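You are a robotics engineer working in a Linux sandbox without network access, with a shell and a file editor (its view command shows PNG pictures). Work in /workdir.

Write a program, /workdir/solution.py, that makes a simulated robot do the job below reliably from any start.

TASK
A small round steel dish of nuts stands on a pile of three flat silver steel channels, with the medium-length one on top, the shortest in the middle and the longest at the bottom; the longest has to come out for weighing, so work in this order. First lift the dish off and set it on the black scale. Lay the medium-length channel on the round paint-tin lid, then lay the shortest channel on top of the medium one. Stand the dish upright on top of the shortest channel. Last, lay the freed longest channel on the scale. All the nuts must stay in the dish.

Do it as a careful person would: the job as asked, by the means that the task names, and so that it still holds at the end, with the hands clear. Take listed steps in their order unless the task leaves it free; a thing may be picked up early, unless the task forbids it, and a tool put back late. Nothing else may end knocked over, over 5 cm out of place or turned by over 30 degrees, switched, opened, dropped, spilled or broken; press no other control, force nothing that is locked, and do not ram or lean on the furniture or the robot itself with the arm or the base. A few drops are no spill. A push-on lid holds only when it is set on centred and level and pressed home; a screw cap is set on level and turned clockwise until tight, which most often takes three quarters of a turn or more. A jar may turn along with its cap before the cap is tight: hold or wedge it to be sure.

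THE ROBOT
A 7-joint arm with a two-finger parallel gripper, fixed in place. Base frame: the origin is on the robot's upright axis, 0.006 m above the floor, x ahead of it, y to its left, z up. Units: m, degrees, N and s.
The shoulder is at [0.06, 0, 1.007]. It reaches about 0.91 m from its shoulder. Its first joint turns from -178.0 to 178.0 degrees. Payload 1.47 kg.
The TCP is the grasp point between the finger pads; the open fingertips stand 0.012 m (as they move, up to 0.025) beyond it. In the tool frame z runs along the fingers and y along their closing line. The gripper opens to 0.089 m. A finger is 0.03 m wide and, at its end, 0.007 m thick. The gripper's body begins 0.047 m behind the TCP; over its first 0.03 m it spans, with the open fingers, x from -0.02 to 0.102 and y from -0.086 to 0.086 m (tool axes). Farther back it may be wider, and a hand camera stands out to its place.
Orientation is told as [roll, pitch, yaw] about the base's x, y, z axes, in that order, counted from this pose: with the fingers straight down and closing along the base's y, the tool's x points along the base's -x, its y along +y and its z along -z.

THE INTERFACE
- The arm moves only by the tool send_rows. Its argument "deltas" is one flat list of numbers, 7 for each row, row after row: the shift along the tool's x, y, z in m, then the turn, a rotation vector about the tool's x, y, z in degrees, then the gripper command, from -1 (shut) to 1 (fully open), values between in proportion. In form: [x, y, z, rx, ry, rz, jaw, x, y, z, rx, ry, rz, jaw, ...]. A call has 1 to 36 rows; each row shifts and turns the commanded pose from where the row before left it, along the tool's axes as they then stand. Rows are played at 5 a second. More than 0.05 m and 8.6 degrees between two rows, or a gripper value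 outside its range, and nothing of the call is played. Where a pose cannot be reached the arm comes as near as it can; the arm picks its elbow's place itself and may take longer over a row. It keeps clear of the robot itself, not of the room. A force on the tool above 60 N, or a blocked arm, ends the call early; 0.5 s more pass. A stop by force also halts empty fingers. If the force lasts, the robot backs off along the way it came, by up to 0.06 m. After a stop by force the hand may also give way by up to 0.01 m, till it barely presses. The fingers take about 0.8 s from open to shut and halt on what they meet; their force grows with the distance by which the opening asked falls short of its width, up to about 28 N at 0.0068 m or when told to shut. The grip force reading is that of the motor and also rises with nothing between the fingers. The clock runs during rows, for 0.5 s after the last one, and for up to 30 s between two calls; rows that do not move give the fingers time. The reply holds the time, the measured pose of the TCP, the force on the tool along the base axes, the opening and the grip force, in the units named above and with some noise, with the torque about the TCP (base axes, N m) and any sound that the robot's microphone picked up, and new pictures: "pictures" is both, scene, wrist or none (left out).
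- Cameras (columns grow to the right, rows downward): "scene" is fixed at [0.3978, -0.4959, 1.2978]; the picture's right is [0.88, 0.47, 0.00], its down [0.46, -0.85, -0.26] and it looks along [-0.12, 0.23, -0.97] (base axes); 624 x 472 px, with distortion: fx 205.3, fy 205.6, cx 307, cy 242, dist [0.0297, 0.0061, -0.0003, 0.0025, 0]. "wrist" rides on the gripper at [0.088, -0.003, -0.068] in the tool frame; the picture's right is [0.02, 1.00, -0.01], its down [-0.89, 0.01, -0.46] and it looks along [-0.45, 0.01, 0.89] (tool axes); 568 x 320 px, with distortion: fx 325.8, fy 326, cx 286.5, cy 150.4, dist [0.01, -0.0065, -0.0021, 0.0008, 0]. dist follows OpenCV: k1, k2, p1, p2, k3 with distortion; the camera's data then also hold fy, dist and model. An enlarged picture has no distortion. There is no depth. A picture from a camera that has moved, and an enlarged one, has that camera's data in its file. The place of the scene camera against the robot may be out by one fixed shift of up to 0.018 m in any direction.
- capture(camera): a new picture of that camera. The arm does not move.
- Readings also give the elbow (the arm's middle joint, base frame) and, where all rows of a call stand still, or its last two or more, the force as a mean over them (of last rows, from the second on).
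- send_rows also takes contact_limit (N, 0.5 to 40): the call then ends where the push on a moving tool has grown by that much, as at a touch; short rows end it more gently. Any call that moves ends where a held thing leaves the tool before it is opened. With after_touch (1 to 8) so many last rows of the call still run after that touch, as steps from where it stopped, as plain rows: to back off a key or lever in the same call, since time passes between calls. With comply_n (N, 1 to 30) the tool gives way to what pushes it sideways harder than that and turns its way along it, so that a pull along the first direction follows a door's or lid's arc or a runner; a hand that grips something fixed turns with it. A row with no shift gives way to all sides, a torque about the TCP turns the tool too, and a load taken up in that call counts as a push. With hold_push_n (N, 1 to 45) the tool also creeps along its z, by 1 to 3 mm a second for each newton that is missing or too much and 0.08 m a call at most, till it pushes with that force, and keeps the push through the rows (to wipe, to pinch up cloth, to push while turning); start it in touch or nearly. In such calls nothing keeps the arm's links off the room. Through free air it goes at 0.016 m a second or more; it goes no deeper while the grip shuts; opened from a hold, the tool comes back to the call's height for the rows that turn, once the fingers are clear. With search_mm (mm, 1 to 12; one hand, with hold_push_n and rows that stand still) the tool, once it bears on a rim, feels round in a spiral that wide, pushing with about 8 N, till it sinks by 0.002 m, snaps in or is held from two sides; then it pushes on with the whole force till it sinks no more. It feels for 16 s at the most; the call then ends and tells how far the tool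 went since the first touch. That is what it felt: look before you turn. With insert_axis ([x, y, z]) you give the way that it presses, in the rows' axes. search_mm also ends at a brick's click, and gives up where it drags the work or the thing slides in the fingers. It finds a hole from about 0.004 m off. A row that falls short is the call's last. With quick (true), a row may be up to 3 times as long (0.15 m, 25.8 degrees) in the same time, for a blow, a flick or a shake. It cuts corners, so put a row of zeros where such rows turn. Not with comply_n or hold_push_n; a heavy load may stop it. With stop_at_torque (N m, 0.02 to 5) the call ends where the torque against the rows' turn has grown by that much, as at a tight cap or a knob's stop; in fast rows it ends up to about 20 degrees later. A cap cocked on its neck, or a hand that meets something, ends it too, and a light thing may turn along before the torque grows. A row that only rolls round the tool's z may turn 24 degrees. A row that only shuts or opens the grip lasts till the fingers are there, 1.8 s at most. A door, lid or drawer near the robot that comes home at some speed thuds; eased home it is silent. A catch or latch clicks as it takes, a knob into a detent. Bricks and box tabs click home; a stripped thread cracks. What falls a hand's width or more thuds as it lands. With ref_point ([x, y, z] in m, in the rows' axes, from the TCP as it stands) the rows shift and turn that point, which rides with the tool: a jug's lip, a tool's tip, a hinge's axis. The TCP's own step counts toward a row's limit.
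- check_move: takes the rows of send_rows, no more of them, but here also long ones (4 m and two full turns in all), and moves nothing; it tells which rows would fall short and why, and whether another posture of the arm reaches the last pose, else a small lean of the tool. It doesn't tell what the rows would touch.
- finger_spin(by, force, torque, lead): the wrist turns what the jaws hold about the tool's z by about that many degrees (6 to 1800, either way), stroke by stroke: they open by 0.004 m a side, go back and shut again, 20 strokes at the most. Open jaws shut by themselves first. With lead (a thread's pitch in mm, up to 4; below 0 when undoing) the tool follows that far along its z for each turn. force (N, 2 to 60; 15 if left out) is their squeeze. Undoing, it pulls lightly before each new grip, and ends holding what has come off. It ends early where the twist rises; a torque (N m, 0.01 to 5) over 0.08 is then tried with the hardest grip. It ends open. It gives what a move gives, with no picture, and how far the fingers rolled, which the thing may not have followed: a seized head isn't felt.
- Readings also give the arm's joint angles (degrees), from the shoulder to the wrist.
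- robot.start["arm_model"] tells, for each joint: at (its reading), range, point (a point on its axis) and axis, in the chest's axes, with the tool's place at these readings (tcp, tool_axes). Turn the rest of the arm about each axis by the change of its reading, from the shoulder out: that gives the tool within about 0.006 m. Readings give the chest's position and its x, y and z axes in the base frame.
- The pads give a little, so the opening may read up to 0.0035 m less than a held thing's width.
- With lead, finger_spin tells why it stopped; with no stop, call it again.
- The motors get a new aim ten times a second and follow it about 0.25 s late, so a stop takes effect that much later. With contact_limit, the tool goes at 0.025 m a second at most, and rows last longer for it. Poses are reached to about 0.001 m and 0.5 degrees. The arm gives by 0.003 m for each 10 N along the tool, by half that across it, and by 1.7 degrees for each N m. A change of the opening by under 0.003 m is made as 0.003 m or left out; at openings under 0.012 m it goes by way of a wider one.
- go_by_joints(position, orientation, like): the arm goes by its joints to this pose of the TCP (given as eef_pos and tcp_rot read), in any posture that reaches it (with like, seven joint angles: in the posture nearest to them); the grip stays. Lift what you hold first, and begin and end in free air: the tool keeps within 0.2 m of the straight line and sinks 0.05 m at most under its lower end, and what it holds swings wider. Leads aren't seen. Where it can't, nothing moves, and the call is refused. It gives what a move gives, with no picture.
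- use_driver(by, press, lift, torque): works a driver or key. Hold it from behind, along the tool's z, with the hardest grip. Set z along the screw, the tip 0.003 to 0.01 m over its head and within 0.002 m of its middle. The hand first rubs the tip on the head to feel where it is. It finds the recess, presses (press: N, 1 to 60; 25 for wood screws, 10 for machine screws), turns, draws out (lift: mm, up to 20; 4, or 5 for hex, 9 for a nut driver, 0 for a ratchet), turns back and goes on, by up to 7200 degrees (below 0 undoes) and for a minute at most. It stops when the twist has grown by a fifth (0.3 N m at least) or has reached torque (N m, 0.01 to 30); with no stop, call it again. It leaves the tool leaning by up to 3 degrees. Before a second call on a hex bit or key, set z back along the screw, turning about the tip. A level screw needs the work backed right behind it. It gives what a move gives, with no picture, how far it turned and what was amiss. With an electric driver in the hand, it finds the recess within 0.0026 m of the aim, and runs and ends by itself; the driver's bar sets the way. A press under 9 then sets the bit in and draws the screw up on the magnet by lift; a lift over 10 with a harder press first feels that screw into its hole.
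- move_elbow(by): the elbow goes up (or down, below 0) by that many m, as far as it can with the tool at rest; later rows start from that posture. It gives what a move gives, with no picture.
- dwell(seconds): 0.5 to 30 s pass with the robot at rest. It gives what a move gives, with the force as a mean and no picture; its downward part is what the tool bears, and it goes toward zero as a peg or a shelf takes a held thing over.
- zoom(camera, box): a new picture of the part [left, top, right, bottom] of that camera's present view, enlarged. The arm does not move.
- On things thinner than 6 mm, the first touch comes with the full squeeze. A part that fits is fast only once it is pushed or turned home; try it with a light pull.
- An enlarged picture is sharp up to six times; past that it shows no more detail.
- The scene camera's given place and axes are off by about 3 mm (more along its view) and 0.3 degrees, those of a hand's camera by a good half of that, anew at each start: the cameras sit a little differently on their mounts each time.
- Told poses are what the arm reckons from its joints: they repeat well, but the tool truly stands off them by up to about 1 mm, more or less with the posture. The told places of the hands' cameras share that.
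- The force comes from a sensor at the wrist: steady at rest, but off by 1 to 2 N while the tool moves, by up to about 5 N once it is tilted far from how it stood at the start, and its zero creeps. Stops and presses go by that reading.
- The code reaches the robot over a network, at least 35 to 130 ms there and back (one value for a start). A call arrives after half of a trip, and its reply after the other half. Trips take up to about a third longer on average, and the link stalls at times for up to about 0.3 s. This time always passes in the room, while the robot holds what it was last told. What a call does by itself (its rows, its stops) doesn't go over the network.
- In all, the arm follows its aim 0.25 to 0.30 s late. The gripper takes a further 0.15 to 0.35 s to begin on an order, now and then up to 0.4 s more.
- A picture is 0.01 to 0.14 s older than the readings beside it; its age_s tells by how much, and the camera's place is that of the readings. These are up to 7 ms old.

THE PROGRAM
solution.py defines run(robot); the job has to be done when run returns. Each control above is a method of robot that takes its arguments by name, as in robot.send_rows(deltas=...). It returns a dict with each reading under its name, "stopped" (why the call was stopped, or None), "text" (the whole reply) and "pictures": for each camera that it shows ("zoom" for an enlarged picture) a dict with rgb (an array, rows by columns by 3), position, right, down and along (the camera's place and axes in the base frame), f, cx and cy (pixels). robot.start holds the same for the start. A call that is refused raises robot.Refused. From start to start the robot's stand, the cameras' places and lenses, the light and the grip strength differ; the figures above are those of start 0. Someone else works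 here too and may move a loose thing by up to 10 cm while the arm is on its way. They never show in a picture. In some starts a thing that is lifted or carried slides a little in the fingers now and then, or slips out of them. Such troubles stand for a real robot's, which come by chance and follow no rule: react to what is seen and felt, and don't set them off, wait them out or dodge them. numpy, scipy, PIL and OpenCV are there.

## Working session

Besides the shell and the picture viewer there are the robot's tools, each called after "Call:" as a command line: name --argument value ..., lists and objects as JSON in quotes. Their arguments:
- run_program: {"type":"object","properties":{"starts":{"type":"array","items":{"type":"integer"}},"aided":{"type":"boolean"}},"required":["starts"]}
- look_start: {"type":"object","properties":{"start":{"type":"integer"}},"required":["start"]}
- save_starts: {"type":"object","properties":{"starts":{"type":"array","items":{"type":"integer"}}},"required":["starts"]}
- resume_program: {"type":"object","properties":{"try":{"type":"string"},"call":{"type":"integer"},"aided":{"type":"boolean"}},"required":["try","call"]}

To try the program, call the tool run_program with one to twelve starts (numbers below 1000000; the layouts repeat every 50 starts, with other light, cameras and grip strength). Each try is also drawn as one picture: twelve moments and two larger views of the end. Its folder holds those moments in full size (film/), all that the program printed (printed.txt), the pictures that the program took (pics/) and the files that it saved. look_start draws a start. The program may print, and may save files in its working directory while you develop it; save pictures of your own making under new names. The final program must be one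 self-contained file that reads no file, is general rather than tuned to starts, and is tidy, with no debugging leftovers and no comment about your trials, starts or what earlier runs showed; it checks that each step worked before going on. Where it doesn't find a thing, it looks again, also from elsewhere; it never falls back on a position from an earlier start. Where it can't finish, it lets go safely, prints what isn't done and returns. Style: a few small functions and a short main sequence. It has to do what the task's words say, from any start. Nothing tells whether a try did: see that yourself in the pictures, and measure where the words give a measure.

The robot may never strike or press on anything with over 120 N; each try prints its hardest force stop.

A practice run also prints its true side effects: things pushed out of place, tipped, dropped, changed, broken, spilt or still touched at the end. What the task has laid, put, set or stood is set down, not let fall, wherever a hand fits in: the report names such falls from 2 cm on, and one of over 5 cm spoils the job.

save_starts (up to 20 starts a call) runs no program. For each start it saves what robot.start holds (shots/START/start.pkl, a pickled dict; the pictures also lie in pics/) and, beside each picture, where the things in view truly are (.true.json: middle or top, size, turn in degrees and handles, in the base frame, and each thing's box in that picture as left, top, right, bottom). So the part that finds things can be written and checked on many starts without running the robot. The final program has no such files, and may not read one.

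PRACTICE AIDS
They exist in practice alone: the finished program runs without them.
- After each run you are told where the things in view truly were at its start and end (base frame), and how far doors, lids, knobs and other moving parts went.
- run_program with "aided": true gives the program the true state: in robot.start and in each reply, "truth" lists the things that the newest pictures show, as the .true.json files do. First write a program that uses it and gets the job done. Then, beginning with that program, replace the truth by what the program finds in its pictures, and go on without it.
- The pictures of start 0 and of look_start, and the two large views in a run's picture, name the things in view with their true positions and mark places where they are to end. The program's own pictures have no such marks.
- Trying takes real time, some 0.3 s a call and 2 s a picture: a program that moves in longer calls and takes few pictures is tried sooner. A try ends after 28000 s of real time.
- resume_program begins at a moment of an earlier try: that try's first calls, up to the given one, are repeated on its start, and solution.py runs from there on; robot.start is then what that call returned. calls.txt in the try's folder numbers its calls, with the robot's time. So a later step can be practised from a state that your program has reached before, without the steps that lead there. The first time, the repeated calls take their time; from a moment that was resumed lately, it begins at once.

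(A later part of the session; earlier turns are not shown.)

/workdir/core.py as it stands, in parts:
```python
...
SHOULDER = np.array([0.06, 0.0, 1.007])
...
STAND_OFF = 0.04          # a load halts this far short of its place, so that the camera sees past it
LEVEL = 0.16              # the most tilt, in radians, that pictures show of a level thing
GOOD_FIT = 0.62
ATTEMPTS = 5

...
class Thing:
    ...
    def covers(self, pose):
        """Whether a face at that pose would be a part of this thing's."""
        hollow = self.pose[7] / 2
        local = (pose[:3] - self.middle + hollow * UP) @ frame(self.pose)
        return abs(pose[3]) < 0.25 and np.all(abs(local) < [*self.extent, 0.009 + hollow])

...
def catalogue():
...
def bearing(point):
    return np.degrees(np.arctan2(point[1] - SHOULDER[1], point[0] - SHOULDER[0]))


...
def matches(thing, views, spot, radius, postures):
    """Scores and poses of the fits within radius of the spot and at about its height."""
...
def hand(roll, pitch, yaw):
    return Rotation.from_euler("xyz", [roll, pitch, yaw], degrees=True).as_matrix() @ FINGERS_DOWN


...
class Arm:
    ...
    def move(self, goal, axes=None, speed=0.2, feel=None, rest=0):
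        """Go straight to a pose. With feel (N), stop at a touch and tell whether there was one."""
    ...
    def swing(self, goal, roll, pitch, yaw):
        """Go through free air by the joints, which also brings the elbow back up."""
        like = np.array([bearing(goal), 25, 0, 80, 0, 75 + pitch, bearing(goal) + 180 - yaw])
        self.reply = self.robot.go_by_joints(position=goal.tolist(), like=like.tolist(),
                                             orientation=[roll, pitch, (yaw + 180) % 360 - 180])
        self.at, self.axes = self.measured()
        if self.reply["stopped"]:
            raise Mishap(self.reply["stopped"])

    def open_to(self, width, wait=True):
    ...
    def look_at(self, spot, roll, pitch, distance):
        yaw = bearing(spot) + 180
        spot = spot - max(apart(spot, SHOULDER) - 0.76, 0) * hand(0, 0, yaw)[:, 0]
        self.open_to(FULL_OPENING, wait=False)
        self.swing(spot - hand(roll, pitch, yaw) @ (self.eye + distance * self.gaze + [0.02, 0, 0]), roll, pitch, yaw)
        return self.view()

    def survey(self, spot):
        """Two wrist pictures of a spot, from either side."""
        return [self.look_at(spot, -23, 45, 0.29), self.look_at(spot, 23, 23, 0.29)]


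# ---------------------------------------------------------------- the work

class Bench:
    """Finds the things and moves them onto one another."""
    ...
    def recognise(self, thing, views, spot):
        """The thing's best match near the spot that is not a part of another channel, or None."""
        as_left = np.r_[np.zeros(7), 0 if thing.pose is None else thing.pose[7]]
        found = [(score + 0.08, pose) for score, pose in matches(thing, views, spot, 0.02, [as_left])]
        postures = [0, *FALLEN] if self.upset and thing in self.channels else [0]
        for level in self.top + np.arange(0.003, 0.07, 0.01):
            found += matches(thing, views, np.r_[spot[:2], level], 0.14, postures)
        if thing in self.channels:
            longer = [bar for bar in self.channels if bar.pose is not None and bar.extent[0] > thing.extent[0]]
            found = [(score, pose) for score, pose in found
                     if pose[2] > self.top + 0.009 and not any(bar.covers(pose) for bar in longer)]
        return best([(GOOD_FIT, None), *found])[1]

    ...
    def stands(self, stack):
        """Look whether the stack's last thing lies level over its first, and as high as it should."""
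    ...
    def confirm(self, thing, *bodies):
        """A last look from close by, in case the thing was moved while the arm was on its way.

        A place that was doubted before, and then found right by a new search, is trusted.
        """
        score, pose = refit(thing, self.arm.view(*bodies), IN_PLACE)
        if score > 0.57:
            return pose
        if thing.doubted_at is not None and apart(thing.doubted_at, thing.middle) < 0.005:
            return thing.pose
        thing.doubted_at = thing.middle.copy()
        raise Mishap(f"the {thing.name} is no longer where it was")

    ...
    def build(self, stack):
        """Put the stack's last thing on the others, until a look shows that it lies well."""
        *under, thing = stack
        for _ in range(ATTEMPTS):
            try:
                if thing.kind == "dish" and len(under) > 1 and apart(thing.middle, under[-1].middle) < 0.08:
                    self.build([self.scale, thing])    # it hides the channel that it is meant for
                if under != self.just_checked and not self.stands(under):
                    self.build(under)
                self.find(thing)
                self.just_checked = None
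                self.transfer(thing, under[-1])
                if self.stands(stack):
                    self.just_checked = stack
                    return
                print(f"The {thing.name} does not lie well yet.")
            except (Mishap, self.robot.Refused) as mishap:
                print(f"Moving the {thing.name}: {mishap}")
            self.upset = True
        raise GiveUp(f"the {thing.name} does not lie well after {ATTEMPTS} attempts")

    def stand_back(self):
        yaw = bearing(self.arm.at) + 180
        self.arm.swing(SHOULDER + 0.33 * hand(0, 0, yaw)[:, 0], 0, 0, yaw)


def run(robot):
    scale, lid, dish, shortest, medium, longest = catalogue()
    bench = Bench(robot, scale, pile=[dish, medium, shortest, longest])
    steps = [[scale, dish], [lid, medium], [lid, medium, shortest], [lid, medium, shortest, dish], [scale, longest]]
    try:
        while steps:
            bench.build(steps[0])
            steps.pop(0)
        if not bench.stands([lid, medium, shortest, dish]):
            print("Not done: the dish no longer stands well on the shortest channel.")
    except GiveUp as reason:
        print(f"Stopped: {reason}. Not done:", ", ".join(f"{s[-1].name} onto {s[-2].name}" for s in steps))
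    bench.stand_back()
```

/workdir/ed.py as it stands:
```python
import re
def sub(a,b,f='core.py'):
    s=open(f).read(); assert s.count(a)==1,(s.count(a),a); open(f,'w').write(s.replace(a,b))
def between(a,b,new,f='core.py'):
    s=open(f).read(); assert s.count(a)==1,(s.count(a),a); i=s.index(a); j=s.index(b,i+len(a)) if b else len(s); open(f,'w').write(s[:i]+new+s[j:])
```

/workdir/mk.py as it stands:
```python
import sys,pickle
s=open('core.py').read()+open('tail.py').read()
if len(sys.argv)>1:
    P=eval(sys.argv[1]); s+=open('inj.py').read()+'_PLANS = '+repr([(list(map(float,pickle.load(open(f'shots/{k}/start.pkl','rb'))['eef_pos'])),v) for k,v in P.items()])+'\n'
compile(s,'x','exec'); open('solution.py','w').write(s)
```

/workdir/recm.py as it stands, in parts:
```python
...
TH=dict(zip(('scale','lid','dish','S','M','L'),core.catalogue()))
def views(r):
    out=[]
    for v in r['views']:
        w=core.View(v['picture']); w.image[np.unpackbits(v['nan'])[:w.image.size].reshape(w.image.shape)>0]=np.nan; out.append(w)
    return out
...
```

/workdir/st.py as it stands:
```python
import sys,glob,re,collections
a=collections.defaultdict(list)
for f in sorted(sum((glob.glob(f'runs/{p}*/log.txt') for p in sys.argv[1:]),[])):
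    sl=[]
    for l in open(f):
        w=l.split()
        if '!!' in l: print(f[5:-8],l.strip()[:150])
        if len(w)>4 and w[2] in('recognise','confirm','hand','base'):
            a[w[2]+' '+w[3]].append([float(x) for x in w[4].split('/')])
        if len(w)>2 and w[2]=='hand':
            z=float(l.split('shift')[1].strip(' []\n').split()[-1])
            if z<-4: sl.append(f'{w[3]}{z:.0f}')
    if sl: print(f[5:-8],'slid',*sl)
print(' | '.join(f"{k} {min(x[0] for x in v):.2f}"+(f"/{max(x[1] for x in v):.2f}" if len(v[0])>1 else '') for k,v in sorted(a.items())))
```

Call:
run_program --starts '[101,103,111,114,116,117,118,110]'

```text
start 101: the program ran to its end; ended at 298 s after 134 calls; force stops 0; side effects: none; picture: runs/020_start101/film.png
truly, at the start (base frame, m): nut dish middle [0.42, -0.536, 0.818], turned -139.0 degrees; parts scale pan top [0.631, -0.379, 0.773], turned -145.0 degrees; punched channel middle [0.42, -0.536, 0.795], turned -139.0 degrees; paint tin lid middle [0.212, -0.635, 0.758], turned -134.0 degrees; punched channel middle [0.42, -0.536, 0.779], turned -139.0 degrees; punched channel middle [0.42, -0.536, 0.763], turned -139.0 degrees; parts scale tare button middle [0.526, -0.325, 0.774], slid to -0.0 (shut 0.0, open 0.002); nut middle [0.411, -0.517, 0.81], turned -177.0 degrees; nut middle [0.433, -0.52, 0.81], turned 160.0 degrees; parts scale middle [0.62, -0.364, 0.764], turned -145.0 degrees; nut middle [0.399, -0.535, 0.81], turned -154.0 degrees; nut middle [0.44, -0.541, 0.81], turned 137.0 degrees; nut middle [0.404, -0.55, 0.81], turned 91.0 degrees; nut middle [0.425, -0.556, 0.81], turned 114.0 degrees
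truly, at the end (base frame, m): nut dish middle [0.21, -0.63, 0.808], turned -153.0 degrees; parts scale pan top [0.631, -0.379, 0.773], turned -145.0 degrees; punched channel middle [0.214, -0.632, 0.769], turned -98.0 degrees; paint tin lid middle [0.212, -0.635, 0.758], turned -134.0 degrees; punched channel middle [0.632, -0.381, 0.781], turned -111.0 degrees; nut middle [0.206, -0.609, 0.801], turned 168.0 degrees; nut middle [0.188, -0.622, 0.801], turned -170.0 degrees; nut middle [0.226, -0.618, 0.801], turned 145.0 degrees; nut middle [0.188, -0.638, 0.801], turned 76.0 degrees; nut middle [0.226, -0.64, 0.801], turned 123.0 degrees; nut middle [0.207, -0.65, 0.801], turned 99.0 degrees; parts scale tare button middle [0.526, -0.325, 0.774], slid to -0.0 (shut 0.0, open 0.002)
truly, parts that move: parts scale tare button slides from 0 (shut) to 2 (open) mm: -0 at the start, -0 to -0 on the way, -0 at the end

start 103: the program ran to its end; ended at 317 s after 138 calls; force stops 0; side effects: none; picture: runs/020_start103/film.png
truly, at the start (base frame, m): nut dish middle [0.411, -0.451, 0.824], turned -138.0 degrees; parts scale pan top [0.614, -0.306, 0.779], turned -127.0 degrees; punched channel middle [0.411, -0.451, 0.801], turned -138.0 degrees; paint tin lid middle [0.218, -0.596, 0.767], turned -100.0 degrees; punched channel middle [0.411, -0.451, 0.785], turned -138.0 degrees; punched channel middle [0.411, -0.451, 0.769], turned -138.0 degrees; nut middle [0.39, -0.45, 0.817], turned -153.0 degrees; nut middle [0.396, -0.465, 0.817], turned 92.0 degrees; nut middle [0.403, -0.432, 0.817], turned -176.0 degrees; nut middle [0.417, -0.471, 0.817], turned 115.0 degrees; nut middle [0.425, -0.435, 0.817], turned 161.0 degrees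; nut middle [0.432, -0.455, 0.817], turned 138.0 degrees
truly, at the end (base frame, m): nut dish middle [0.218, -0.588, 0.816], turned -158.0 degrees; parts scale pan top [0.614, -0.306, 0.779], turned -127.0 degrees; punched channel middle [0.218, -0.589, 0.778], turned -97.0 degrees; paint tin lid middle [0.218, -0.596, 0.767], turned -100.0 degrees; punched channel middle [0.614, -0.305, 0.787], turned -127.0 degrees; nut middle [0.216, -0.567, 0.808], turned 164.0 degrees; nut middle [0.197, -0.579, 0.809], turned -173.0 degrees; nut middle [0.235, -0.577, 0.809], turned 141.0 degrees; nut middle [0.196, -0.595, 0.809], turned 72.0 degrees; nut middle [0.234, -0.599, 0.809], turned 118.0 degrees; nut middle [0.214, -0.609, 0.809], turned 95.0 degrees; parts scale tare button middle [0.498, -0.288, 0.78], slid to -0.0 (shut 0.0, open 0.002)
truly, parts that move: parts scale tare button slides from 0 (shut) to 2 (open) mm: -0 at the start, -0 to -0 on the way, -0 at the end

start 111: the program ran to its end; ended at 297 s after 134 calls; force stops 0; side effects: none; picture: runs/020_start111/film.png
truly, at the start (base frame, m): nut dish middle [0.492, -0.467, 0.827], turned -129.0 degrees; parts scale pan top [0.677, -0.29, 0.782], turned -114.0 degrees; punched channel middle [0.492, -0.467, 0.804], turned -129.0 degrees; paint tin lid middle [0.318, -0.717, 0.77], turned -174.0 degrees; punched channel middle [0.492, -0.467, 0.788], turned -129.0 degrees; punched channel middle [0.492, -0.467, 0.772], turned -129.0 degrees; nut middle [0.471, -0.469, 0.819], turned -144.0 degrees; nut middle [0.48, -0.449, 0.819], turned -167.0 degrees; nut middle [0.478, -0.483, 0.819], turned 101.0 degrees; nut middle [0.502, -0.449, 0.819], turned 170.0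 degrees; nut middle [0.5, -0.486, 0.819], turned 124.0 degrees; nut middle [0.513, -0.468, 0.819], turned 147.0 degrees; parts scale tare button middle [0.559, -0.298, 0.783], slid to -0.0 (shut 0.0, open 0.002)
truly, at the end (base frame, m): nut dish middle [0.322, -0.714, 0.82], turned -145.0 degrees; parts scale pan top [0.677, -0.29, 0.782], turned -114.0 degrees; punched channel middle [0.319, -0.712, 0.781], turned -92.0 degrees; paint tin lid middle [0.318, -0.717, 0.77], turned -174.0 degrees; punched channel middle [0.676, -0.29, 0.79], turned -114.0 degrees; parts scale tare button middle [0.559, -0.298, 0.783], slid to -0.0 (shut 0.0, open 0.002)
truly, parts that move: parts scale tare button slides from 0 (shut) to 2 (open) mm: -0 at the start, -0 to -0 on the way, -0 at the end

start 114: the program ran to its end; ended at 300 s after 134 calls; force stops 0; side effects: none; picture: runs/020_start114/film.png
truly, at the start (base frame, m): nut dish middle [0.484, -0.456, 0.823], turned -136.0 degrees; parts scale pan top [0.673, -0.291, 0.778], turned -123.0 degrees; punched channel middle [0.484, -0.456, 0.8], turned -136.0 degrees; paint tin lid middle [0.303, -0.656, 0.767], turned -119.0 degrees; punched channel middle [0.484, -0.456, 0.784], turned -136.0 degrees; punched channel middle [0.484, -0.456, 0.768], turned -136.0 degrees; parts scale tare button middle [0.556, -0.28, 0.779], slid to -0.0 (shut 0.0, open 0.002); nut middle [0.475, -0.437, 0.815], turned -174.0 degrees; nut middle [0.497, -0.439, 0.815], turned 163.0 degrees; parts scale middle [0.658, -0.281, 0.769], turned -123.0 degrees; nut middle [0.463, -0.455, 0.815], turned -151.0 degrees; nut middle [0.505, -0.459, 0.815], turned 140.0 degrees; nut middle [0.469, -0.47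, 0.815], turned 94.0 degrees; nut middle [0.49, -0.476, 0.815], turned 117.0 degrees
truly, at the end (base frame, m): nut dish middle [0.299, -0.649, 0.816], turned -157.0 degrees; parts scale pan top [0.673, -0.291, 0.778], turned -123.0 degrees; punched channel middle [0.301, -0.651, 0.778], turned -92.0 degrees; paint tin lid middle [0.302, -0.656, 0.766], turned -120.0 degrees; punched channel middle [0.298, -0.651, 0.793], turned -48.0 degrees; punched channel middle [0.674, -0.292, 0.786], turned -106.0 degrees; nut middle [0.297, -0.628, 0.808], turned 165.0 degrees; nut middle [0.279, -0.641, 0.808], turned -172.0 degrees; nut middle [0.316, -0.638, 0.809], turned 142.0 degrees; nut middle [0.279, -0.657, 0.808], turned 73.0 degrees; parts scale tare button middle [0.556, -0.28, 0.779], slid to -0.0 (shut 0.0, open 0.002); nut middle [0.317, -0.66, 0.809], turned 119.0 degrees; nut middle [0.297, -0.67, 0.809], turned 96.0 degrees
truly, parts that move: parts scale tare button slides from 0 (shut) to 2 (open) mm: -0 at the start, -0 to -0 on the way, -0 at the end

start 116: the program ran to its end; ended at 320 s after 138 calls; force stops 0; side effects: none; picture: runs/020_start116/film.png
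truly, at the start (base frame, m): nut dish middle [0.451, -0.417, 0.828], turned -133.0 degrees; parts scale pan top [0.646, -0.235, 0.783], turned -123.0 degrees; punched channel middle [0.451, -0.417, 0.805], turned -133.0 degrees; paint tin lid middle [0.341, -0.628, 0.771], turned -106.0 degrees; punched channel middle [0.451, -0.417, 0.789], turned -133.0 degrees; punched channel middle [0.451, -0.417, 0.773], turned -133.0 degrees; nut middle [0.43, -0.417, 0.821], turned -148.0 degrees; nut middle [0.441, -0.398, 0.821], turned -171.0 degrees; nut middle [0.436, -0.432, 0.821], turned 97.0 degrees; nut middle [0.462, -0.399, 0.821], turned 166.0 degrees; nut middle [0.458, -0.436, 0.821], turned 120.0 degrees; nut middle [0.471, -0.419, 0.821], turned 143.0 degrees; parts scale tare button middle [0.529, -0.224, 0.784], slid to -0.0 (shut 0.0, open 0.002); parts scale middle [0.631, -0.225, 0.774], turned -123.0 degrees
truly, at the end (base frame, m): nut dish middle [0.341, -0.623, 0.821], turned -147.0 degrees; parts scale pan top [0.646, -0.235, 0.783], turned -123.0 degrees; punched channel middle [0.339, -0.622, 0.782], turned -88.0 degrees; paint tin lid middle [0.341, -0.628, 0.771], turned -106.0 degrees; punched channel middle [0.339, -0.623, 0.798], turned -43.0 degrees; punched channel middle [0.646, -0.236, 0.791], turned -123.0 degrees
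truly, parts that move: parts scale tare button slides from 0 (shut) to 2 (open) mm: -0 at the start, -0 to -0 on the way, -0 at the end

start 117: the program ran to its end; ended at 291 s after 134 calls; force stops 0; side effects: none; picture: runs/020_start117/film.png
truly, at the start (base frame, m): nut dish middle [0.472, -0.435, 0.829], turned -134.0 degrees; parts scale pan top [0.664, -0.282, 0.784], turned -141.0 degrees; punched channel middle [0.472, -0.435, 0.806], turned -134.0 degrees; paint tin lid middle [0.277, -0.666, 0.772], turned -175.0 degrees; punched channel middle [0.472, -0.435, 0.774], turned -134.0 degrees; parts scale tare button middle [0.556, -0.235, 0.785], slid to -0.0 (shut 0.0, open 0.002); parts scale middle [0.653, -0.268, 0.775], turned -141.0 degrees
truly, at the end (base frame, m): nut dish middle [0.271, -0.662, 0.822], turned -151.0 degrees; parts scale pan top [0.664, -0.282, 0.784], turned -141.0 degrees; punched channel middle [0.278, -0.664, 0.783], turned -93.0 degrees; paint tin lid middle [0.277, -0.667, 0.772], turned -175.0 degrees; punched channel middle [0.663, -0.283, 0.792], turned -106.0 degrees; nut middle [0.266, -0.641, 0.815], turned 170.0 degrees; nut middle [0.248, -0.655, 0.814], turned -168.0 degrees; nut middle [0.287, -0.649, 0.815], turned 147.0 degrees; parts scale tare button middle [0.556, -0.235, 0.785], slid to -0.0 (shut 0.0, open 0.002); nut middle [0.249, -0.671, 0.814], turned 77.0 degrees; nut middle [0.287, -0.671, 0.815], turned 122.0 degrees; nut middle [0.268, -0.683, 0.814], turned 100.0 degrees
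truly, parts that move: parts scale tare button slides from 0 (shut) to 2 (open) mm: -0 at the start, -0 to -0 on the way, -0 at the end

start 118: the program ran to its end; ended at 303 s after 134 calls; force stops 0; side effects: none; picture: runs/020_start118/film.png
truly, at the start (base frame, m): nut dish middle [0.517, -0.471, 0.821], turned -133.0 degrees; parts scale pan top [0.69, -0.301, 0.776], turned -114.0 degrees; punched channel middle [0.517, -0.471, 0.798], turned -133.0 degrees; paint tin lid middle [0.411, -0.673, 0.764], turned -119.0 degrees; punched channel middle [0.517, -0.471, 0.782], turned -133.0 degrees; punched channel middle [0.517, -0.471, 0.766], turned -133.0 degrees; parts scale tare button middle [0.573, -0.309, 0.778], slid to -0.0 (shut 0.0, open 0.002); nut middle [0.507, -0.453, 0.814], turned -171.0 degrees; nut middle [0.529, -0.454, 0.814], turned 166.0 degrees; nut middle [0.496, -0.472, 0.814], turned -148.0 degrees; parts scale middle [0.674, -0.293, 0.767], turned -114.0 degrees; nut middle [0.538, -0.474, 0.814], turned 143.0 degrees; nut middle [0.503, -0.487, 0.814], turned 97.0 degrees; nut middle [0.525, -0.491, 0.814], turned 120.0 degrees
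truly, at the end (base frame, m): nut dish middle [0.407, -0.673, 0.814], turned -152.0 degrees; parts scale pan top [0.69, -0.301, 0.776], turned -114.0 degrees; punched channel middle [0.41, -0.669, 0.775], turned -84.0 degrees; paint tin lid middle [0.411, -0.673, 0.764], turned -119.0 degrees; punched channel middle [0.69, -0.302, 0.784], turned -97.0 degrees; parts scale tare button middle [0.573, -0.309, 0.778], slid to -0.0 (shut 0.0, open 0.002)
truly, parts that move: parts scale tare button slides from 0 (shut) to 2 (open) mm: -0 at the start, -0 to -0 on the way, -0 at the end

start 110: the program ran to its end; ended at 302 s after 134 calls; force stops 0; side effects: none; picture: runs/020_start110/film.png
truly, at the start (base frame, m): nut dish middle [0.413, -0.526, 0.814], turned -141.0 degrees; parts scale pan top [0.628, -0.375, 0.769], turned -130.0 degrees; punched channel middle [0.413, -0.526, 0.791], turned -141.0 degrees; paint tin lid middle [0.26, -0.714, 0.757], turned -143.0 degrees; punched channel middle [0.413, -0.526, 0.775], turned -141.0 degrees; punched channel middle [0.413, -0.526, 0.759], turned -141.0 degrees; nut middle [0.393, -0.524, 0.806], turned -156.0 degrees; nut middle [0.406, -0.506, 0.806], turned -179.0 degrees; nut middle [0.397, -0.539, 0.806], turned 89.0 degrees; nut middle [0.428, -0.511, 0.806], turned 158.0 degrees; nut middle [0.418, -0.547, 0.806], turned 112.0 degrees; nut middle [0.434, -0.532, 0.806], turned 135.0 degrees; parts scale tare button middle [0.513, -0.349, 0.77], slid to -0.0 (shut 0.0, open 0.002)
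truly, at the end (base frame, m): nut dish middle [0.265, -0.715, 0.807], turned -153.0 degrees; parts scale pan top [0.628, -0.375, 0.769], turned -130.0 degrees; punched channel middle [0.262, -0.71, 0.768], turned -96.0 degrees; paint tin lid middle [0.261, -0.714, 0.757], turned -143.0 degrees; punched channel middle [0.26, -0.712, 0.785], turned -51.0 degrees; punched channel middle [0.627, -0.375, 0.777], turned -113.0 degrees; parts scale tare button middle [0.513, -0.349, 0.77], slid to -0.0 (shut 0.0, open 0.002); nut middle [0.264, -0.692, 0.799], turned 169.0 degrees
truly, parts that move: parts scale tare button slides from 0 (shut) to 2 (open) mm: -0 at the start, -0 to -0 on the way, -0 at the end
```

```bash
cd /workdir && python3 st.py 020; grep -h -e "confirm S" -e "confirm M" runs/020*/log.txt | awk '{printf "%s%s ", $4,$5}'; echo; grep -h "stands" runs/020*/log.txt | awk '{printf "%s ", $NF}'; echo; grep -h "recognise" runs/020*/log.txt | sed 's/.*recognise \([a-zA-Z]*\).*tilt \([0-9.]*\).*/\2 \1/' | sort -n | tail -n 5 | tr '\n' ' '
```

```text
020_start110 slid M-6 S-6 L-4
020_start118 slid M-6 L-7
base lid 0.80 | base scale 0.86 | confirm L 0.99 | confirm M 0.70 | confirm S 0.87 | confirm dish 0.93 | confirm lid 1.00 | confirm scale 0.98 | hand L 0.98 | hand M 0.74 | hand S 0.73 | recognise L 0.93/0.69 | recognise M 0.87/0.72 | recognise S 0.70/0.78 | recognise dish 0.97/0.85 | recognise lid 0.89/0.76 | recognise scale 0.88/0.75
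M0.84 S0.93 M0.92 S0.91 M0.86 S0.95 M0.97 S0.91 M0.85 S0.93 M0.94 S0.95 M0.70 S0.94 M0.97 S0.95 M0.83 S0.92 M0.92 S0.96 M0.99 S0.95 M0.96 S0.94 M0.87 S0.95 M0.99 S0.93 M0.75 S0.87 M0.87 S0.89 
-1.3 0.4 1.3 -0.7 0.2 -0.9 -1.3 0.4 1.4 -0.7 1.0 -1.1 -2.1 -0.0 0.8 -1.3 0.2 -1.5 -0.9 -0.2 1.6 -1.0 0.8 -1.0 -1.4 0.6 0.6 -1.4 0.5 -1.2 -0.7 0.7 1.4 -1.0 1.4 -0.8 -1.8 0.1 2.3 -1.5 1.6 -0.9 -0.6 0.9 1.0 -0.2 1.2 -0.3 
3.6 S 4.0 S 4.3 S 6.2 S 6.6 S 
```

View /workdir/runs/020_start117/film.png

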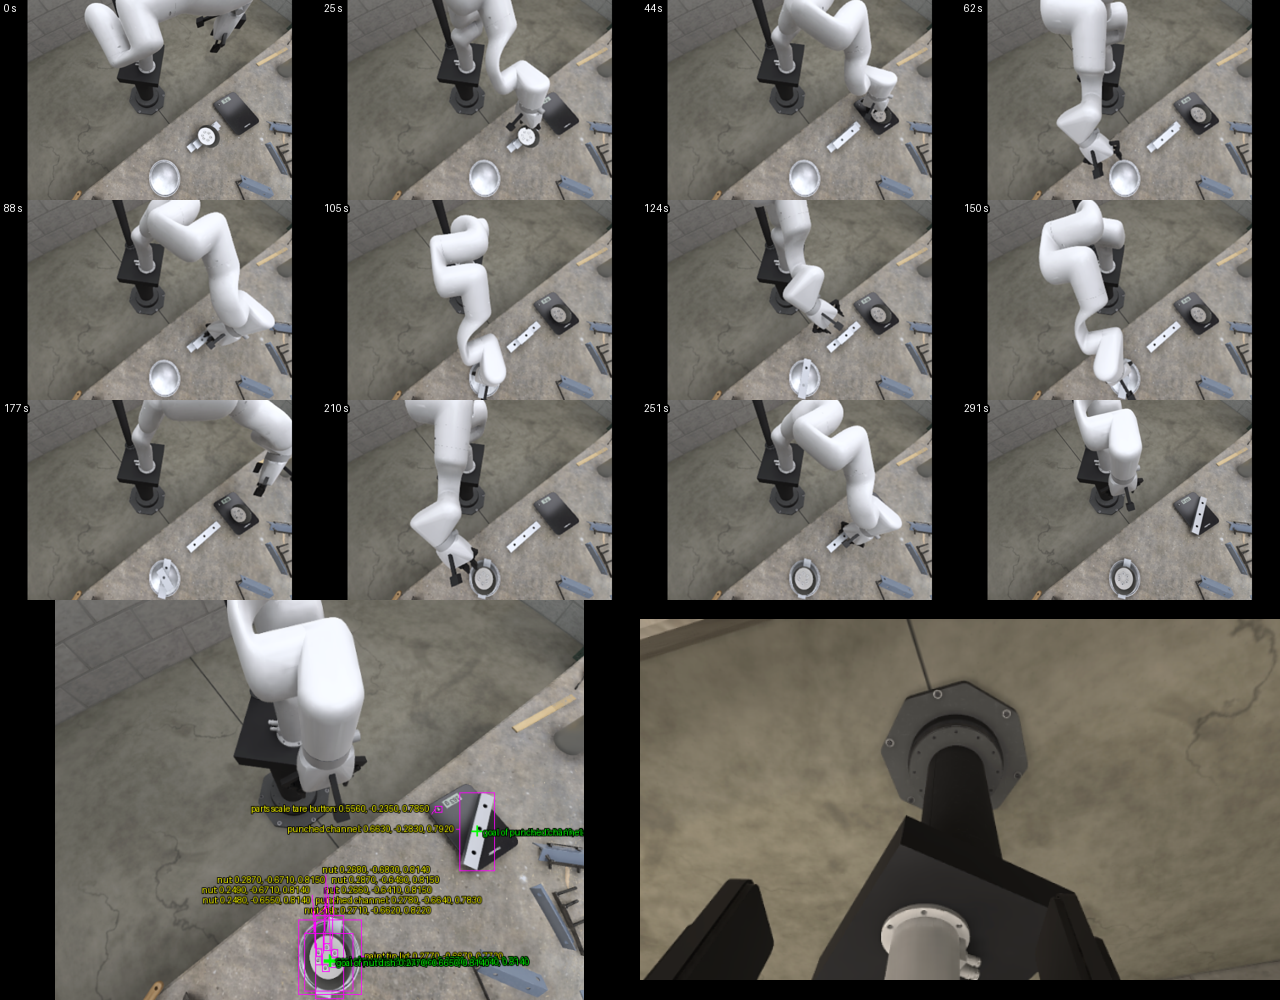

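```bash
cd /workdir && grep "recognise S" runs/020*/log.txt | cut -c10-135; grep -e "sighting" -e recognise runs/020_start103/log.txt | head -8 | cut -c1-130
```

```text
start101/log.txt: 132.6 #58 recognise S 0.94/0.66 at [ 0.4223 -0.5364  0.7866] yaw 221.2 tilt 1.3 size 1.007 2.4s
start101/log.txt: 174.2 #79 recognise S 0.77/0.78 at [ 0.2158 -0.6347  0.7939] yaw 306.7 tilt 4.0 size 1.020 2.3s
start103/log.txt: 144.6 #62 recognise S 0.92/0.66 at [ 0.4135 -0.4528  0.7936] yaw 221.3 tilt 0.7 size 0.991 2.3s
start103/log.txt: 186.1 #83 recognise S 0.78/0.64 at [ 0.2188 -0.5907  0.8031] yaw 307.3 tilt 3.6 size 0.999 2.4s
start110/log.txt: 133.3 #58 recognise S 0.95/0.66 at [ 0.4166 -0.5259  0.7813] yaw 219.4 tilt 0.8 size 1.004 2.1s
start110/log.txt: 173.1 #79 recognise S 0.86/0.66 at [ 0.2634 -0.7113  0.7917] yaw 309.5 tilt 2.1 size 1.004 2.2s
start111/log.txt: 131.1 #58 recognise S 0.92/0.66 at [ 0.4938 -0.4655  0.795 ] yaw 230.8 tilt 0.6 size 1.003 2.5s
start111/log.txt: 171.4 #79 recognise S 0.81/0.66 at [ 0.322  -0.7139  0.8061] yaw 313.4 tilt 6.6 size 1.023 2.3s
start114/log.txt: 133.7 #58 recognise S 0.96/0.67 at [ 0.4839 -0.4534  0.7905] yaw 223.9 tilt 0.8 size 1.007 2.2s
start114/log.txt: 174.7 #79 recognise S 0.78/0.65 at [ 0.3003 -0.6496  0.8003] yaw 312.6 tilt 1.3 size 1.010 2.4s
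start116/log.txt: 146.6 #62 recognise S 0.95/0.66 at [ 0.4524 -0.4176  0.7966] yaw 226.5 tilt 0.4 size 1.006 2.2s
start116/log.txt: 187.5 #83 recognise S 0.81/0.68 at [ 0.3405 -0.6239  0.8065] yaw 316.7 tilt 0.9 size 1.010 2.4s
start117/log.txt: 128.7 #58 recognise S 0.91/0.64 at [ 0.4763 -0.4331  0.7945] yaw 226.0 tilt 4.3 size 1.008 2.4s
start117/log.txt: 167.7 #79 recognise S 0.88/0.66 at [ 0.2807 -0.6641  0.8074] yaw 311.8 tilt 6.2 size 1.036 2.2s
start118/log.txt: 135.0 #58 recognise S 0.89/0.64 at [ 0.5195 -0.4745  0.7924] yaw 226.7 tilt 1.6 size 1.003 2.4s
start118/log.txt: 176.7 #79 recognise S 0.70/0.61 at [ 0.4133 -0.6741  0.8011] yaw 320.4 tilt 3.0 size 1.009 2.4s
   0.0 #0 sighting scale 0.98 at [ 0.6049 -0.3059  0.778 ] yaw 232.2 tilt 0.2 size 0.996
  10.9 #4 recognise scale 1.00/0.73 at [ 0.616  -0.3063  0.779 ] yaw 232.8 tilt 0.4 size 0.990 3.4s
  10.9 #4 sighting dish 1.00 at [ 0.4038 -0.4505  0.813 ] yaw 0.0 tilt 1.0 size 1.009
  23.2 #8 recognise dish 1.00/0.73 at [ 0.4128 -0.452   0.8123] yaw -1.5 tilt 0.5 size 0.998 1.7s
  61.7 #25 recognise dish 1.00/0.71 at [ 0.6151 -0.306   0.7817] yaw -0.0 tilt 1.7 size 1.002 1.6s
  67.3 #27 sighting lid 0.46 at [ 0.6134 -0.3256  0.768 ] yaw 0.2 tilt 0.2 size 1.000
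  67.3 #27 sighting lid 0.42 at [ 0.6349 -0.3034  0.768 ] yaw -2.0 tilt 0.4 size 0.999
  69.9 #29 sighting lid 0.60 at [ 0.6256 -0.334   0.768 ] yaw -1.4 tilt 0.6 size 0.998
```

```bash
cd /workdir && cat > t_re.py <<'E'
import sys,pickle,numpy as np,core,recm
np.set_printoptions(suppress=True,precision=3,linewidth=150)
for a in sys.argv[1:]:
    d,t=a.split(':'); r=[r for r in pickle.load(open(f'runs/{d}/rec.pkl','rb')) if abs(r['t']-float(t))<0.05 and r['what']=='recognise'][0]
    th=recm.TH[r['n']]; V=recm.views(r); F=[]
    for level in r['top']+np.arange(0.003,0.07,0.01): F+=core.matches(th,V,np.r_[r['spot'][:2],level],0.14,[0])
    for n,p in r['rivals'].items(): recm.TH[n].pose=p
    F=[f for f in F if not any(recm.TH[n].covers(f[1]) for n in r['rivals'])]
    print(a)
    for s,p in sorted(F,key=lambda f:-f[0])[:6]: print(round(s,2),np.round(1000*(p[:3]-r['spot']),1),np.degrees(p[3:6]).round(1),p[6].round(3))
E
python3 t_re.py 020_start101:174.2 020_start118:176.7; python3 recm.py 1 2 020_start101:174.2 020_start118:176.7
```

```text
020_start101:174.2
0.78 [110.6  48.6  29.4] [ 7.3 -1.4 41.8] 0.924
0.77 [ 0.4 -2.5 -0.4] [  1.8  -0.6 306.6] 1.016
0.76 [ 0.7 -2.4  2.2] [  5.2  -0.6 306.7] 1.028
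0.65 [-7.9  8.7  0. ] [ -1.5  -1.5 126.8] 0.995
0.62 [-7.5  8.2 -1.7] [ -1.5   6.1 126.2] 0.963
0.57 [125.2  48.3  11.5] [ 2.3 -1.1 41.7] 0.929
020_start118:176.7
0.69 [ 1.5 -2.4  0.8] [  2.1  -1.1 320.4] 1.008
0.61 [ 0.5 -2.1  9.1] [ -0.5   0.3 323. ] 1.046
0.58 [-9.5  6.4  0.8] [ -0.2  -0.7 140.5] 1.002
0.58 [-9.   6.  -0.7] [  2.2   6.2 141.8] 0.962
0.53 [ -7.6  39.4 -28. ] [ -0.7   1.6 275. ] 0.983
0.53 [-10.4  37.8 -33.7] [ -1.4   4.4 274.7] 1.028
```

View /workdir/m.png

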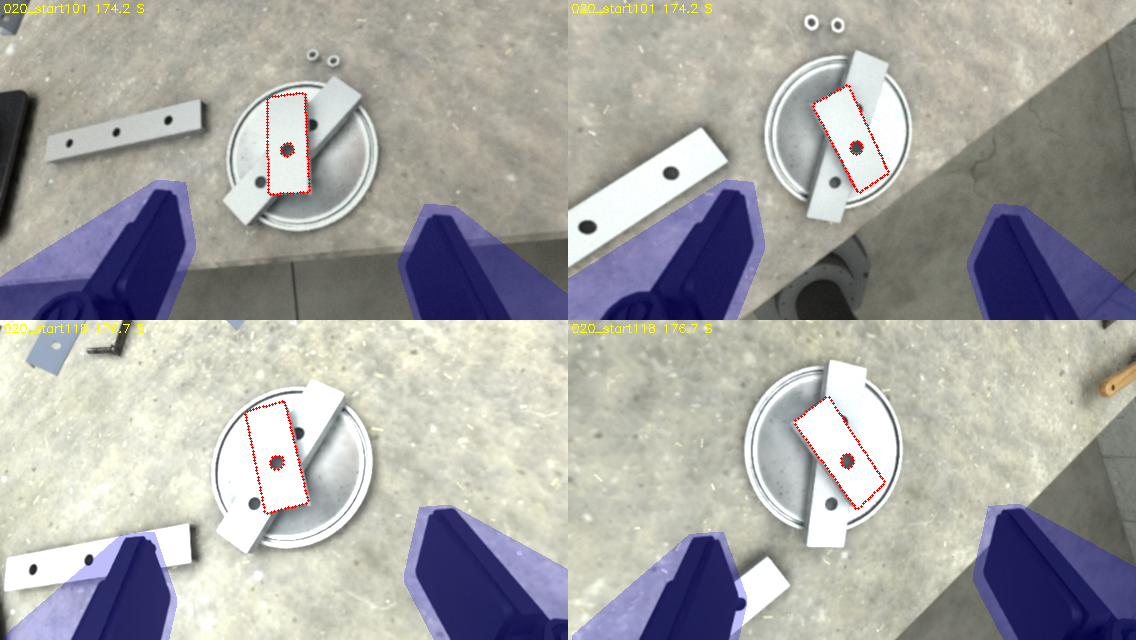

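```bash
cd /workdir && python3 - <<'E'
from ed import *
sub("np.arange(0.003, 0.07, 0.01)","np.arange(0.003, 0.06, 0.0095)[:6]")
sub("np.arange(0.003, 0.06, 0.0095)[:6]","np.linspace(0.004, 0.052, 7)")
sub("found = [(score + 0.08, pose) for","found = [(score + EXPECTED, pose) for")
sub("""LEVEL = 0.16              # the most tilt, in radians, that pictures show of a level thing
GOOD_FIT = 0.62
""","""LEVEL = 0.18              # tilt, in radians, up to which a thing counts as level
GOOD_FIT = 0.62           # share of an outline that has to lie on edges
EXPECTED = 0.1            # added to that share where a thing lies as it was left
""")
sub("if score > 0.57:","if score > 0.66:")
between("def run(robot):",None,'''def run(robot):
    scale, lid, dish, shortest, medium, longest = catalogue()
    bench = Bench(robot, scale, pile=[dish, medium, shortest, longest])
    tower = [lid, medium, shortest, dish]
    steps = [[scale, dish], tower[:2], tower[:3], tower, [scale, longest]]
    try:
        while steps:
            bench.build(steps[0])
            steps.pop(0)
        if not bench.stands(tower):
            steps.append(tower)
    except (GiveUp, Mishap) as reason:
        print(f"Stopped: {reason}.")
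    for *_, support, thing in steps:
        print(f"Not done: the {thing.name} on the {support.name}.")
    with suppress(Mishap):
        bench.arm.stand_back()
''')
sub('''
    def stand_back(self):
        yaw = bearing(self.arm.at) + 180
        self.arm.swing(SHOULDER + 0.33 * hand(0, 0, yaw)[:, 0], 0, 0, yaw)
''','')
sub('''self.look_at(spot, 23, 23, 0.29)]
''','''self.look_at(spot, 23, 23, 0.29)]

    def stand_back(self):
        yaw = bearing(self.at) + 180
        self.swing(SHOULDER + 0.33 * hand(0, 0, yaw)[:, 0], 0, 0, yaw)
''')
sub('''        self.reply = self.robot.go_by_joints(position=goal.tolist(), like=like.tolist(),
                                             orientation=[roll, pitch, (yaw + 180) % 360 - 180])
''','''        try:
            self.reply = self.robot.go_by_joints(position=goal.tolist(), like=like.tolist(),
                                                 orientation=[roll, pitch, (yaw + 180) % 360 - 180])
        except self.robot.Refused:
            self.move(goal, hand(roll, pitch, yaw))
''')
sub("except (Mishap, self.robot.Refused) as mishap:","except Mishap as mishap:")
E
grep -l refused runs/*/log.txt | head; awk 'length>120' core.py; python3 -m pyflakes core.py; grep -h go_by_joints runs/020_start101/log.txt | head -3 | cut -c1-260; python3 - <<'E'
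import pickle,glob,numpy as np
for f in sorted(glob.glob('/workdir/shots/*/start.pkl'))[:40]:
    s=pickle.load(open(f,'rb')); print(f.split('/')[-2], np.round(s['eef_pos'],2).tolist(), np.round(s['tcp_rot']).tolist(), round(s['joint angles'][0]), round(s['joint angles'][6]), end=' | ')
E
```

```text
runs/008_start13/log.txt
0 [0.14, -0.36, 1.05] [0.0, 0.0, 0.0] -78 102 | 1 [-0.04, -0.39, 1.05] [0.0, 0.0, 0.0] -105 76 | 10 [0.42, -0.29, 0.98] [0.0, 0.0, 0.0] -39 141 | 11 [0.11, -0.35, 1.03] [0.0, 0.0, 0.0] -82 99 | 12 [0.45, -0.28, 1.02] [-0.0, -0.0, 0.0] -35 144 | 13 [0.37, -0.03, 1.08] [0.0, 0.0, 0.0] -86 130 | 14 [0.24, -0.27, 1.08] [0.0, -0.0, 0.0] -54 125 | 15 [0.43, -0.32, 1.06] [0.0, 0.0, -0.0] -37 140 | 16 [0.4, -0.25, 1.05] [0.0, 0.0, 0.0] -39 143 | 17 [0.29, -0.31, 1.08] [0.0, 0.0, 0.0] -51 128 | 18 [0.2, -0.37, 1.07] [0.0, 0.0, 0.0] -69 111 | 19 [0.21, -0.29, 1.03] [0.0, -0.0, 0.0] -62 118 | 2 [0.4, -0.35, 1.04] [0.0, 0.0, 0.0] -50 134 | 3 [0.04, -0.52, 1.05] [0.0, 0.0, 0.0] -90 87 | 4 [0.16, -0.43, 1.01] [0.0, 0.0, 0.0] -76 103 | 5 [-0.01, -0.4, 1.0] [0.0, 0.0, -0.0] -100 80 | 50 [0.37, -0.36, 1.04] [0.0, 0.0, 0.0] -48 131 | 51 [0.02, -0.45, 0.97] [0.0, 0.0, -0.0] -93 85 | 52 [0.34, -0.35, 0.97] [0.0, 0.0, 0.0] -51 129 | 53 [0.46, -0.08, 1.05] [0.0, 0.0, 0.0] -96 135 | 54 [0.45, -0.29, 1.01] [0.0, -0.0, 0.0] -35 143 | 55 [0.42, -0.23, 1.07] [0.0, 0.0, 0.0] -43 146 | 56 [0.39, -0.0, 1.06] [0.0, 0.0, 0.0] 54 -156 | 57 [0.44, -0.18, 1.03] [0.0, 0.0, 0.0] -46 151 | 58 [0.26, -0.27, 0.97] [0.0, 0.0, 0.0] -53 127 | 59 [0.24, -0.33, 0.97] [0.0, 0.0, -0.0] -62 118 | 6 [0.13, -0.45, 1.07] [0.0, 0.0, 0.0] -81 98 | 60 [0.43, -0.16, 1.02] [0.0, 0.0, 0.0] -37 154 | 61 [0.22, -0.47, 1.03] [0.0, 0.0, 0.0] -70 109 | 62 [0.0, -0.51, 1.02] [0.0, 0.0, -0.0] -97 84 | 63 [0.36,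 -0.24, 0.99] [0.0, 0.0, 0.0] -45 140 | 64 [0.16, -0.36, 1.02] [0.0, -0.0, -0.0] -74 106 | 65 [0.27, -0.25, 1.04] [0.0, 0.0, -0.0] -52 130 | 66 [0.44, -0.13, 1.06] [0.0, 0.0, -0.0] -102 130 | 67 [0.05, -0.4, 1.04] [-0.0, 0.0, -0.0] -92 88 | 68 [0.02, -0.42, 1.06] [0.0, -0.0, -0.0] -95 85 | 69 [0.44, -0.13, 0.98] [0.0, -0.0, 0.0] -106 124 | 7 [0.44, -0.03, 1.08] [0.0, 0.0, 0.0] 77 -152 | 8 [-0.01, -0.44, 1.0] [0.0, 0.0, 0.0] -98 81 | 9 [0.45, -0.09, 1.06] [-0.0, 0.0, -0.0] -97 135 | 
python3.13: No module named pyflakes
```

```bash
cd /workdir && grep -h refused runs/008_start13/log.txt | head -2 | cut -c1-400; ls runs | tr '\n' ' ' | sed 's/_start/:/g'
```

```text
  60.6 #27 !!refused go_by_joints {'position': [-0.15831897660893623, 0.5023726008024603, 0.9369727031724808], 'like': [113.48859964767641, 25.0, 0.0, 80.0, 0.0, 98.0, 8.791280368164507], 'orientation': [23, 23, np.float64(-75.30268072048807)]} it found no way there; nothing moved
  62.5 #29 !!refused go_by_joints {'position': [-0.15831897660893623, 0.5023726008024603, 0.9369727031724808], 'like': [113.48859964767641, 25.0, 0.0, 80.0, 0.0, 98.0, 8.791280368164507], 'orientation': [23, 23, np.float64(-75.30268072048807)]} it found no way there; nothing moved
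002:0 003:0 004:0 005:0 006:1 006:10 006:11 006:12 006:2 006:3 006:4 006:5 006:6 006:7 006:8 006:9 007:7 008:11 008:13 008:18 008:19 008:58 008:9 011:13 012:19 012:50 012:51 012:52 012:53 012:58 012:60 012:62 013:54 013:55 013:56 013:57 014:100 014:59 014:61 014:63 014:64 014:65 014:66 014:67 014:68 014:69 015:64 016:54 017:54 018:54 018:55 018:56 018:57 019:54 019:56 020:101 020:103 020:110 020:111 020:114 020:116 020:117 020:118 
```

```bash
cd /workdir && cat > t_reg.py <<'E'
import sys,glob,pickle,numpy as np,core,recm,types
from multiprocessing import Pool
def job(f):
    out=[]
    for r in pickle.load(open(f,'rb')):
        if r['what']!='recognise' or r['pose'] is None: continue
        TH=dict(zip(('scale','lid','dish','S','M','L'),core.catalogue()))
        for n,p in r['rivals'].items(): TH[n].pose=np.r_[p,0][:8]
        b=types.SimpleNamespace(top=r['top'],upset=False,channels=[TH[n] for n in 'MSL'])
        p=core.Bench.recognise(b,TH[r['n']],recm.views(r),r['spot'])
        d=None if p is None else np.round(1000*(p[:3]-r['pose'][:3]),1)
        if d is None or np.linalg.norm(d)>2.5: out.append((f[5:-8],r['t'],r['n'],d))
    return out
if __name__=='__main__':
    fs=sum((glob.glob(f'runs/{p}*/rec.pkl') for p in sys.argv[1:]),[])
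    for o in Pool(4).map(job,fs):
        for x in o: print(*x)
    print('done',len(fs))
E
OMP_NUM_THREADS=1 timeout 550 python3 t_reg.py 020 014; python3 mk.py
```

```text
014_start67 317.0 S [-10.6   6.3 -18.9]
done 18
```

Call:
run_program --starts '[107]'

```text
start 107: the program ran to its end; ended at 296 s after 134 calls; force stops 0; side effects: none; picture: runs/021_start107/film.png
truly, at the start (base frame, m): 
truly, at the end (base frame, m): 
truly, parts that move: parts scale tare button slides from 0 (shut) to 2 (open) mm: -0 at the start, -0 to -0 on the way, -0 at the end
```

```bash
cd /workdir && python3 st.py 021; grep stands runs/021_start107/log.txt; python3 recm.py 1 2 014_start67:317.0 2>&1 | tail -n 1
```

```text
base lid 0.91 | base scale 0.99 | confirm L 1.00 | confirm M 0.92 | confirm S 0.92 | confirm dish 1.00 | confirm lid 1.00 | confirm scale 1.00 | hand L 1.00 | hand M 0.92 | hand S 0.91 | recognise L 1.00/0.56 | recognise M 0.92/0.71 | recognise S 0.86/0.69 | recognise dish 1.00/0.72 | recognise lid 0.96/0.70 | recognise scale 0.99/0.74
  57.3 #25 stands ['scale', 'dish'] gap -1.9
 119.0 #54 stands ['lid', 'M'] gap 0.5
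 168.7 #79 stands ['lid', 'M', 'S'] gap 1.9
 216.9 #100 stands ['lid', 'M', 'S', 'dish'] gap -0.6
 281.5 #129 stands ['scale', 'L'] gap 0.8
 292.5 #133 stands ['lid', 'M', 'S', 'dish'] gap -0.8
IndexError: index 7 is out of bounds for axis 0 with size 7
```

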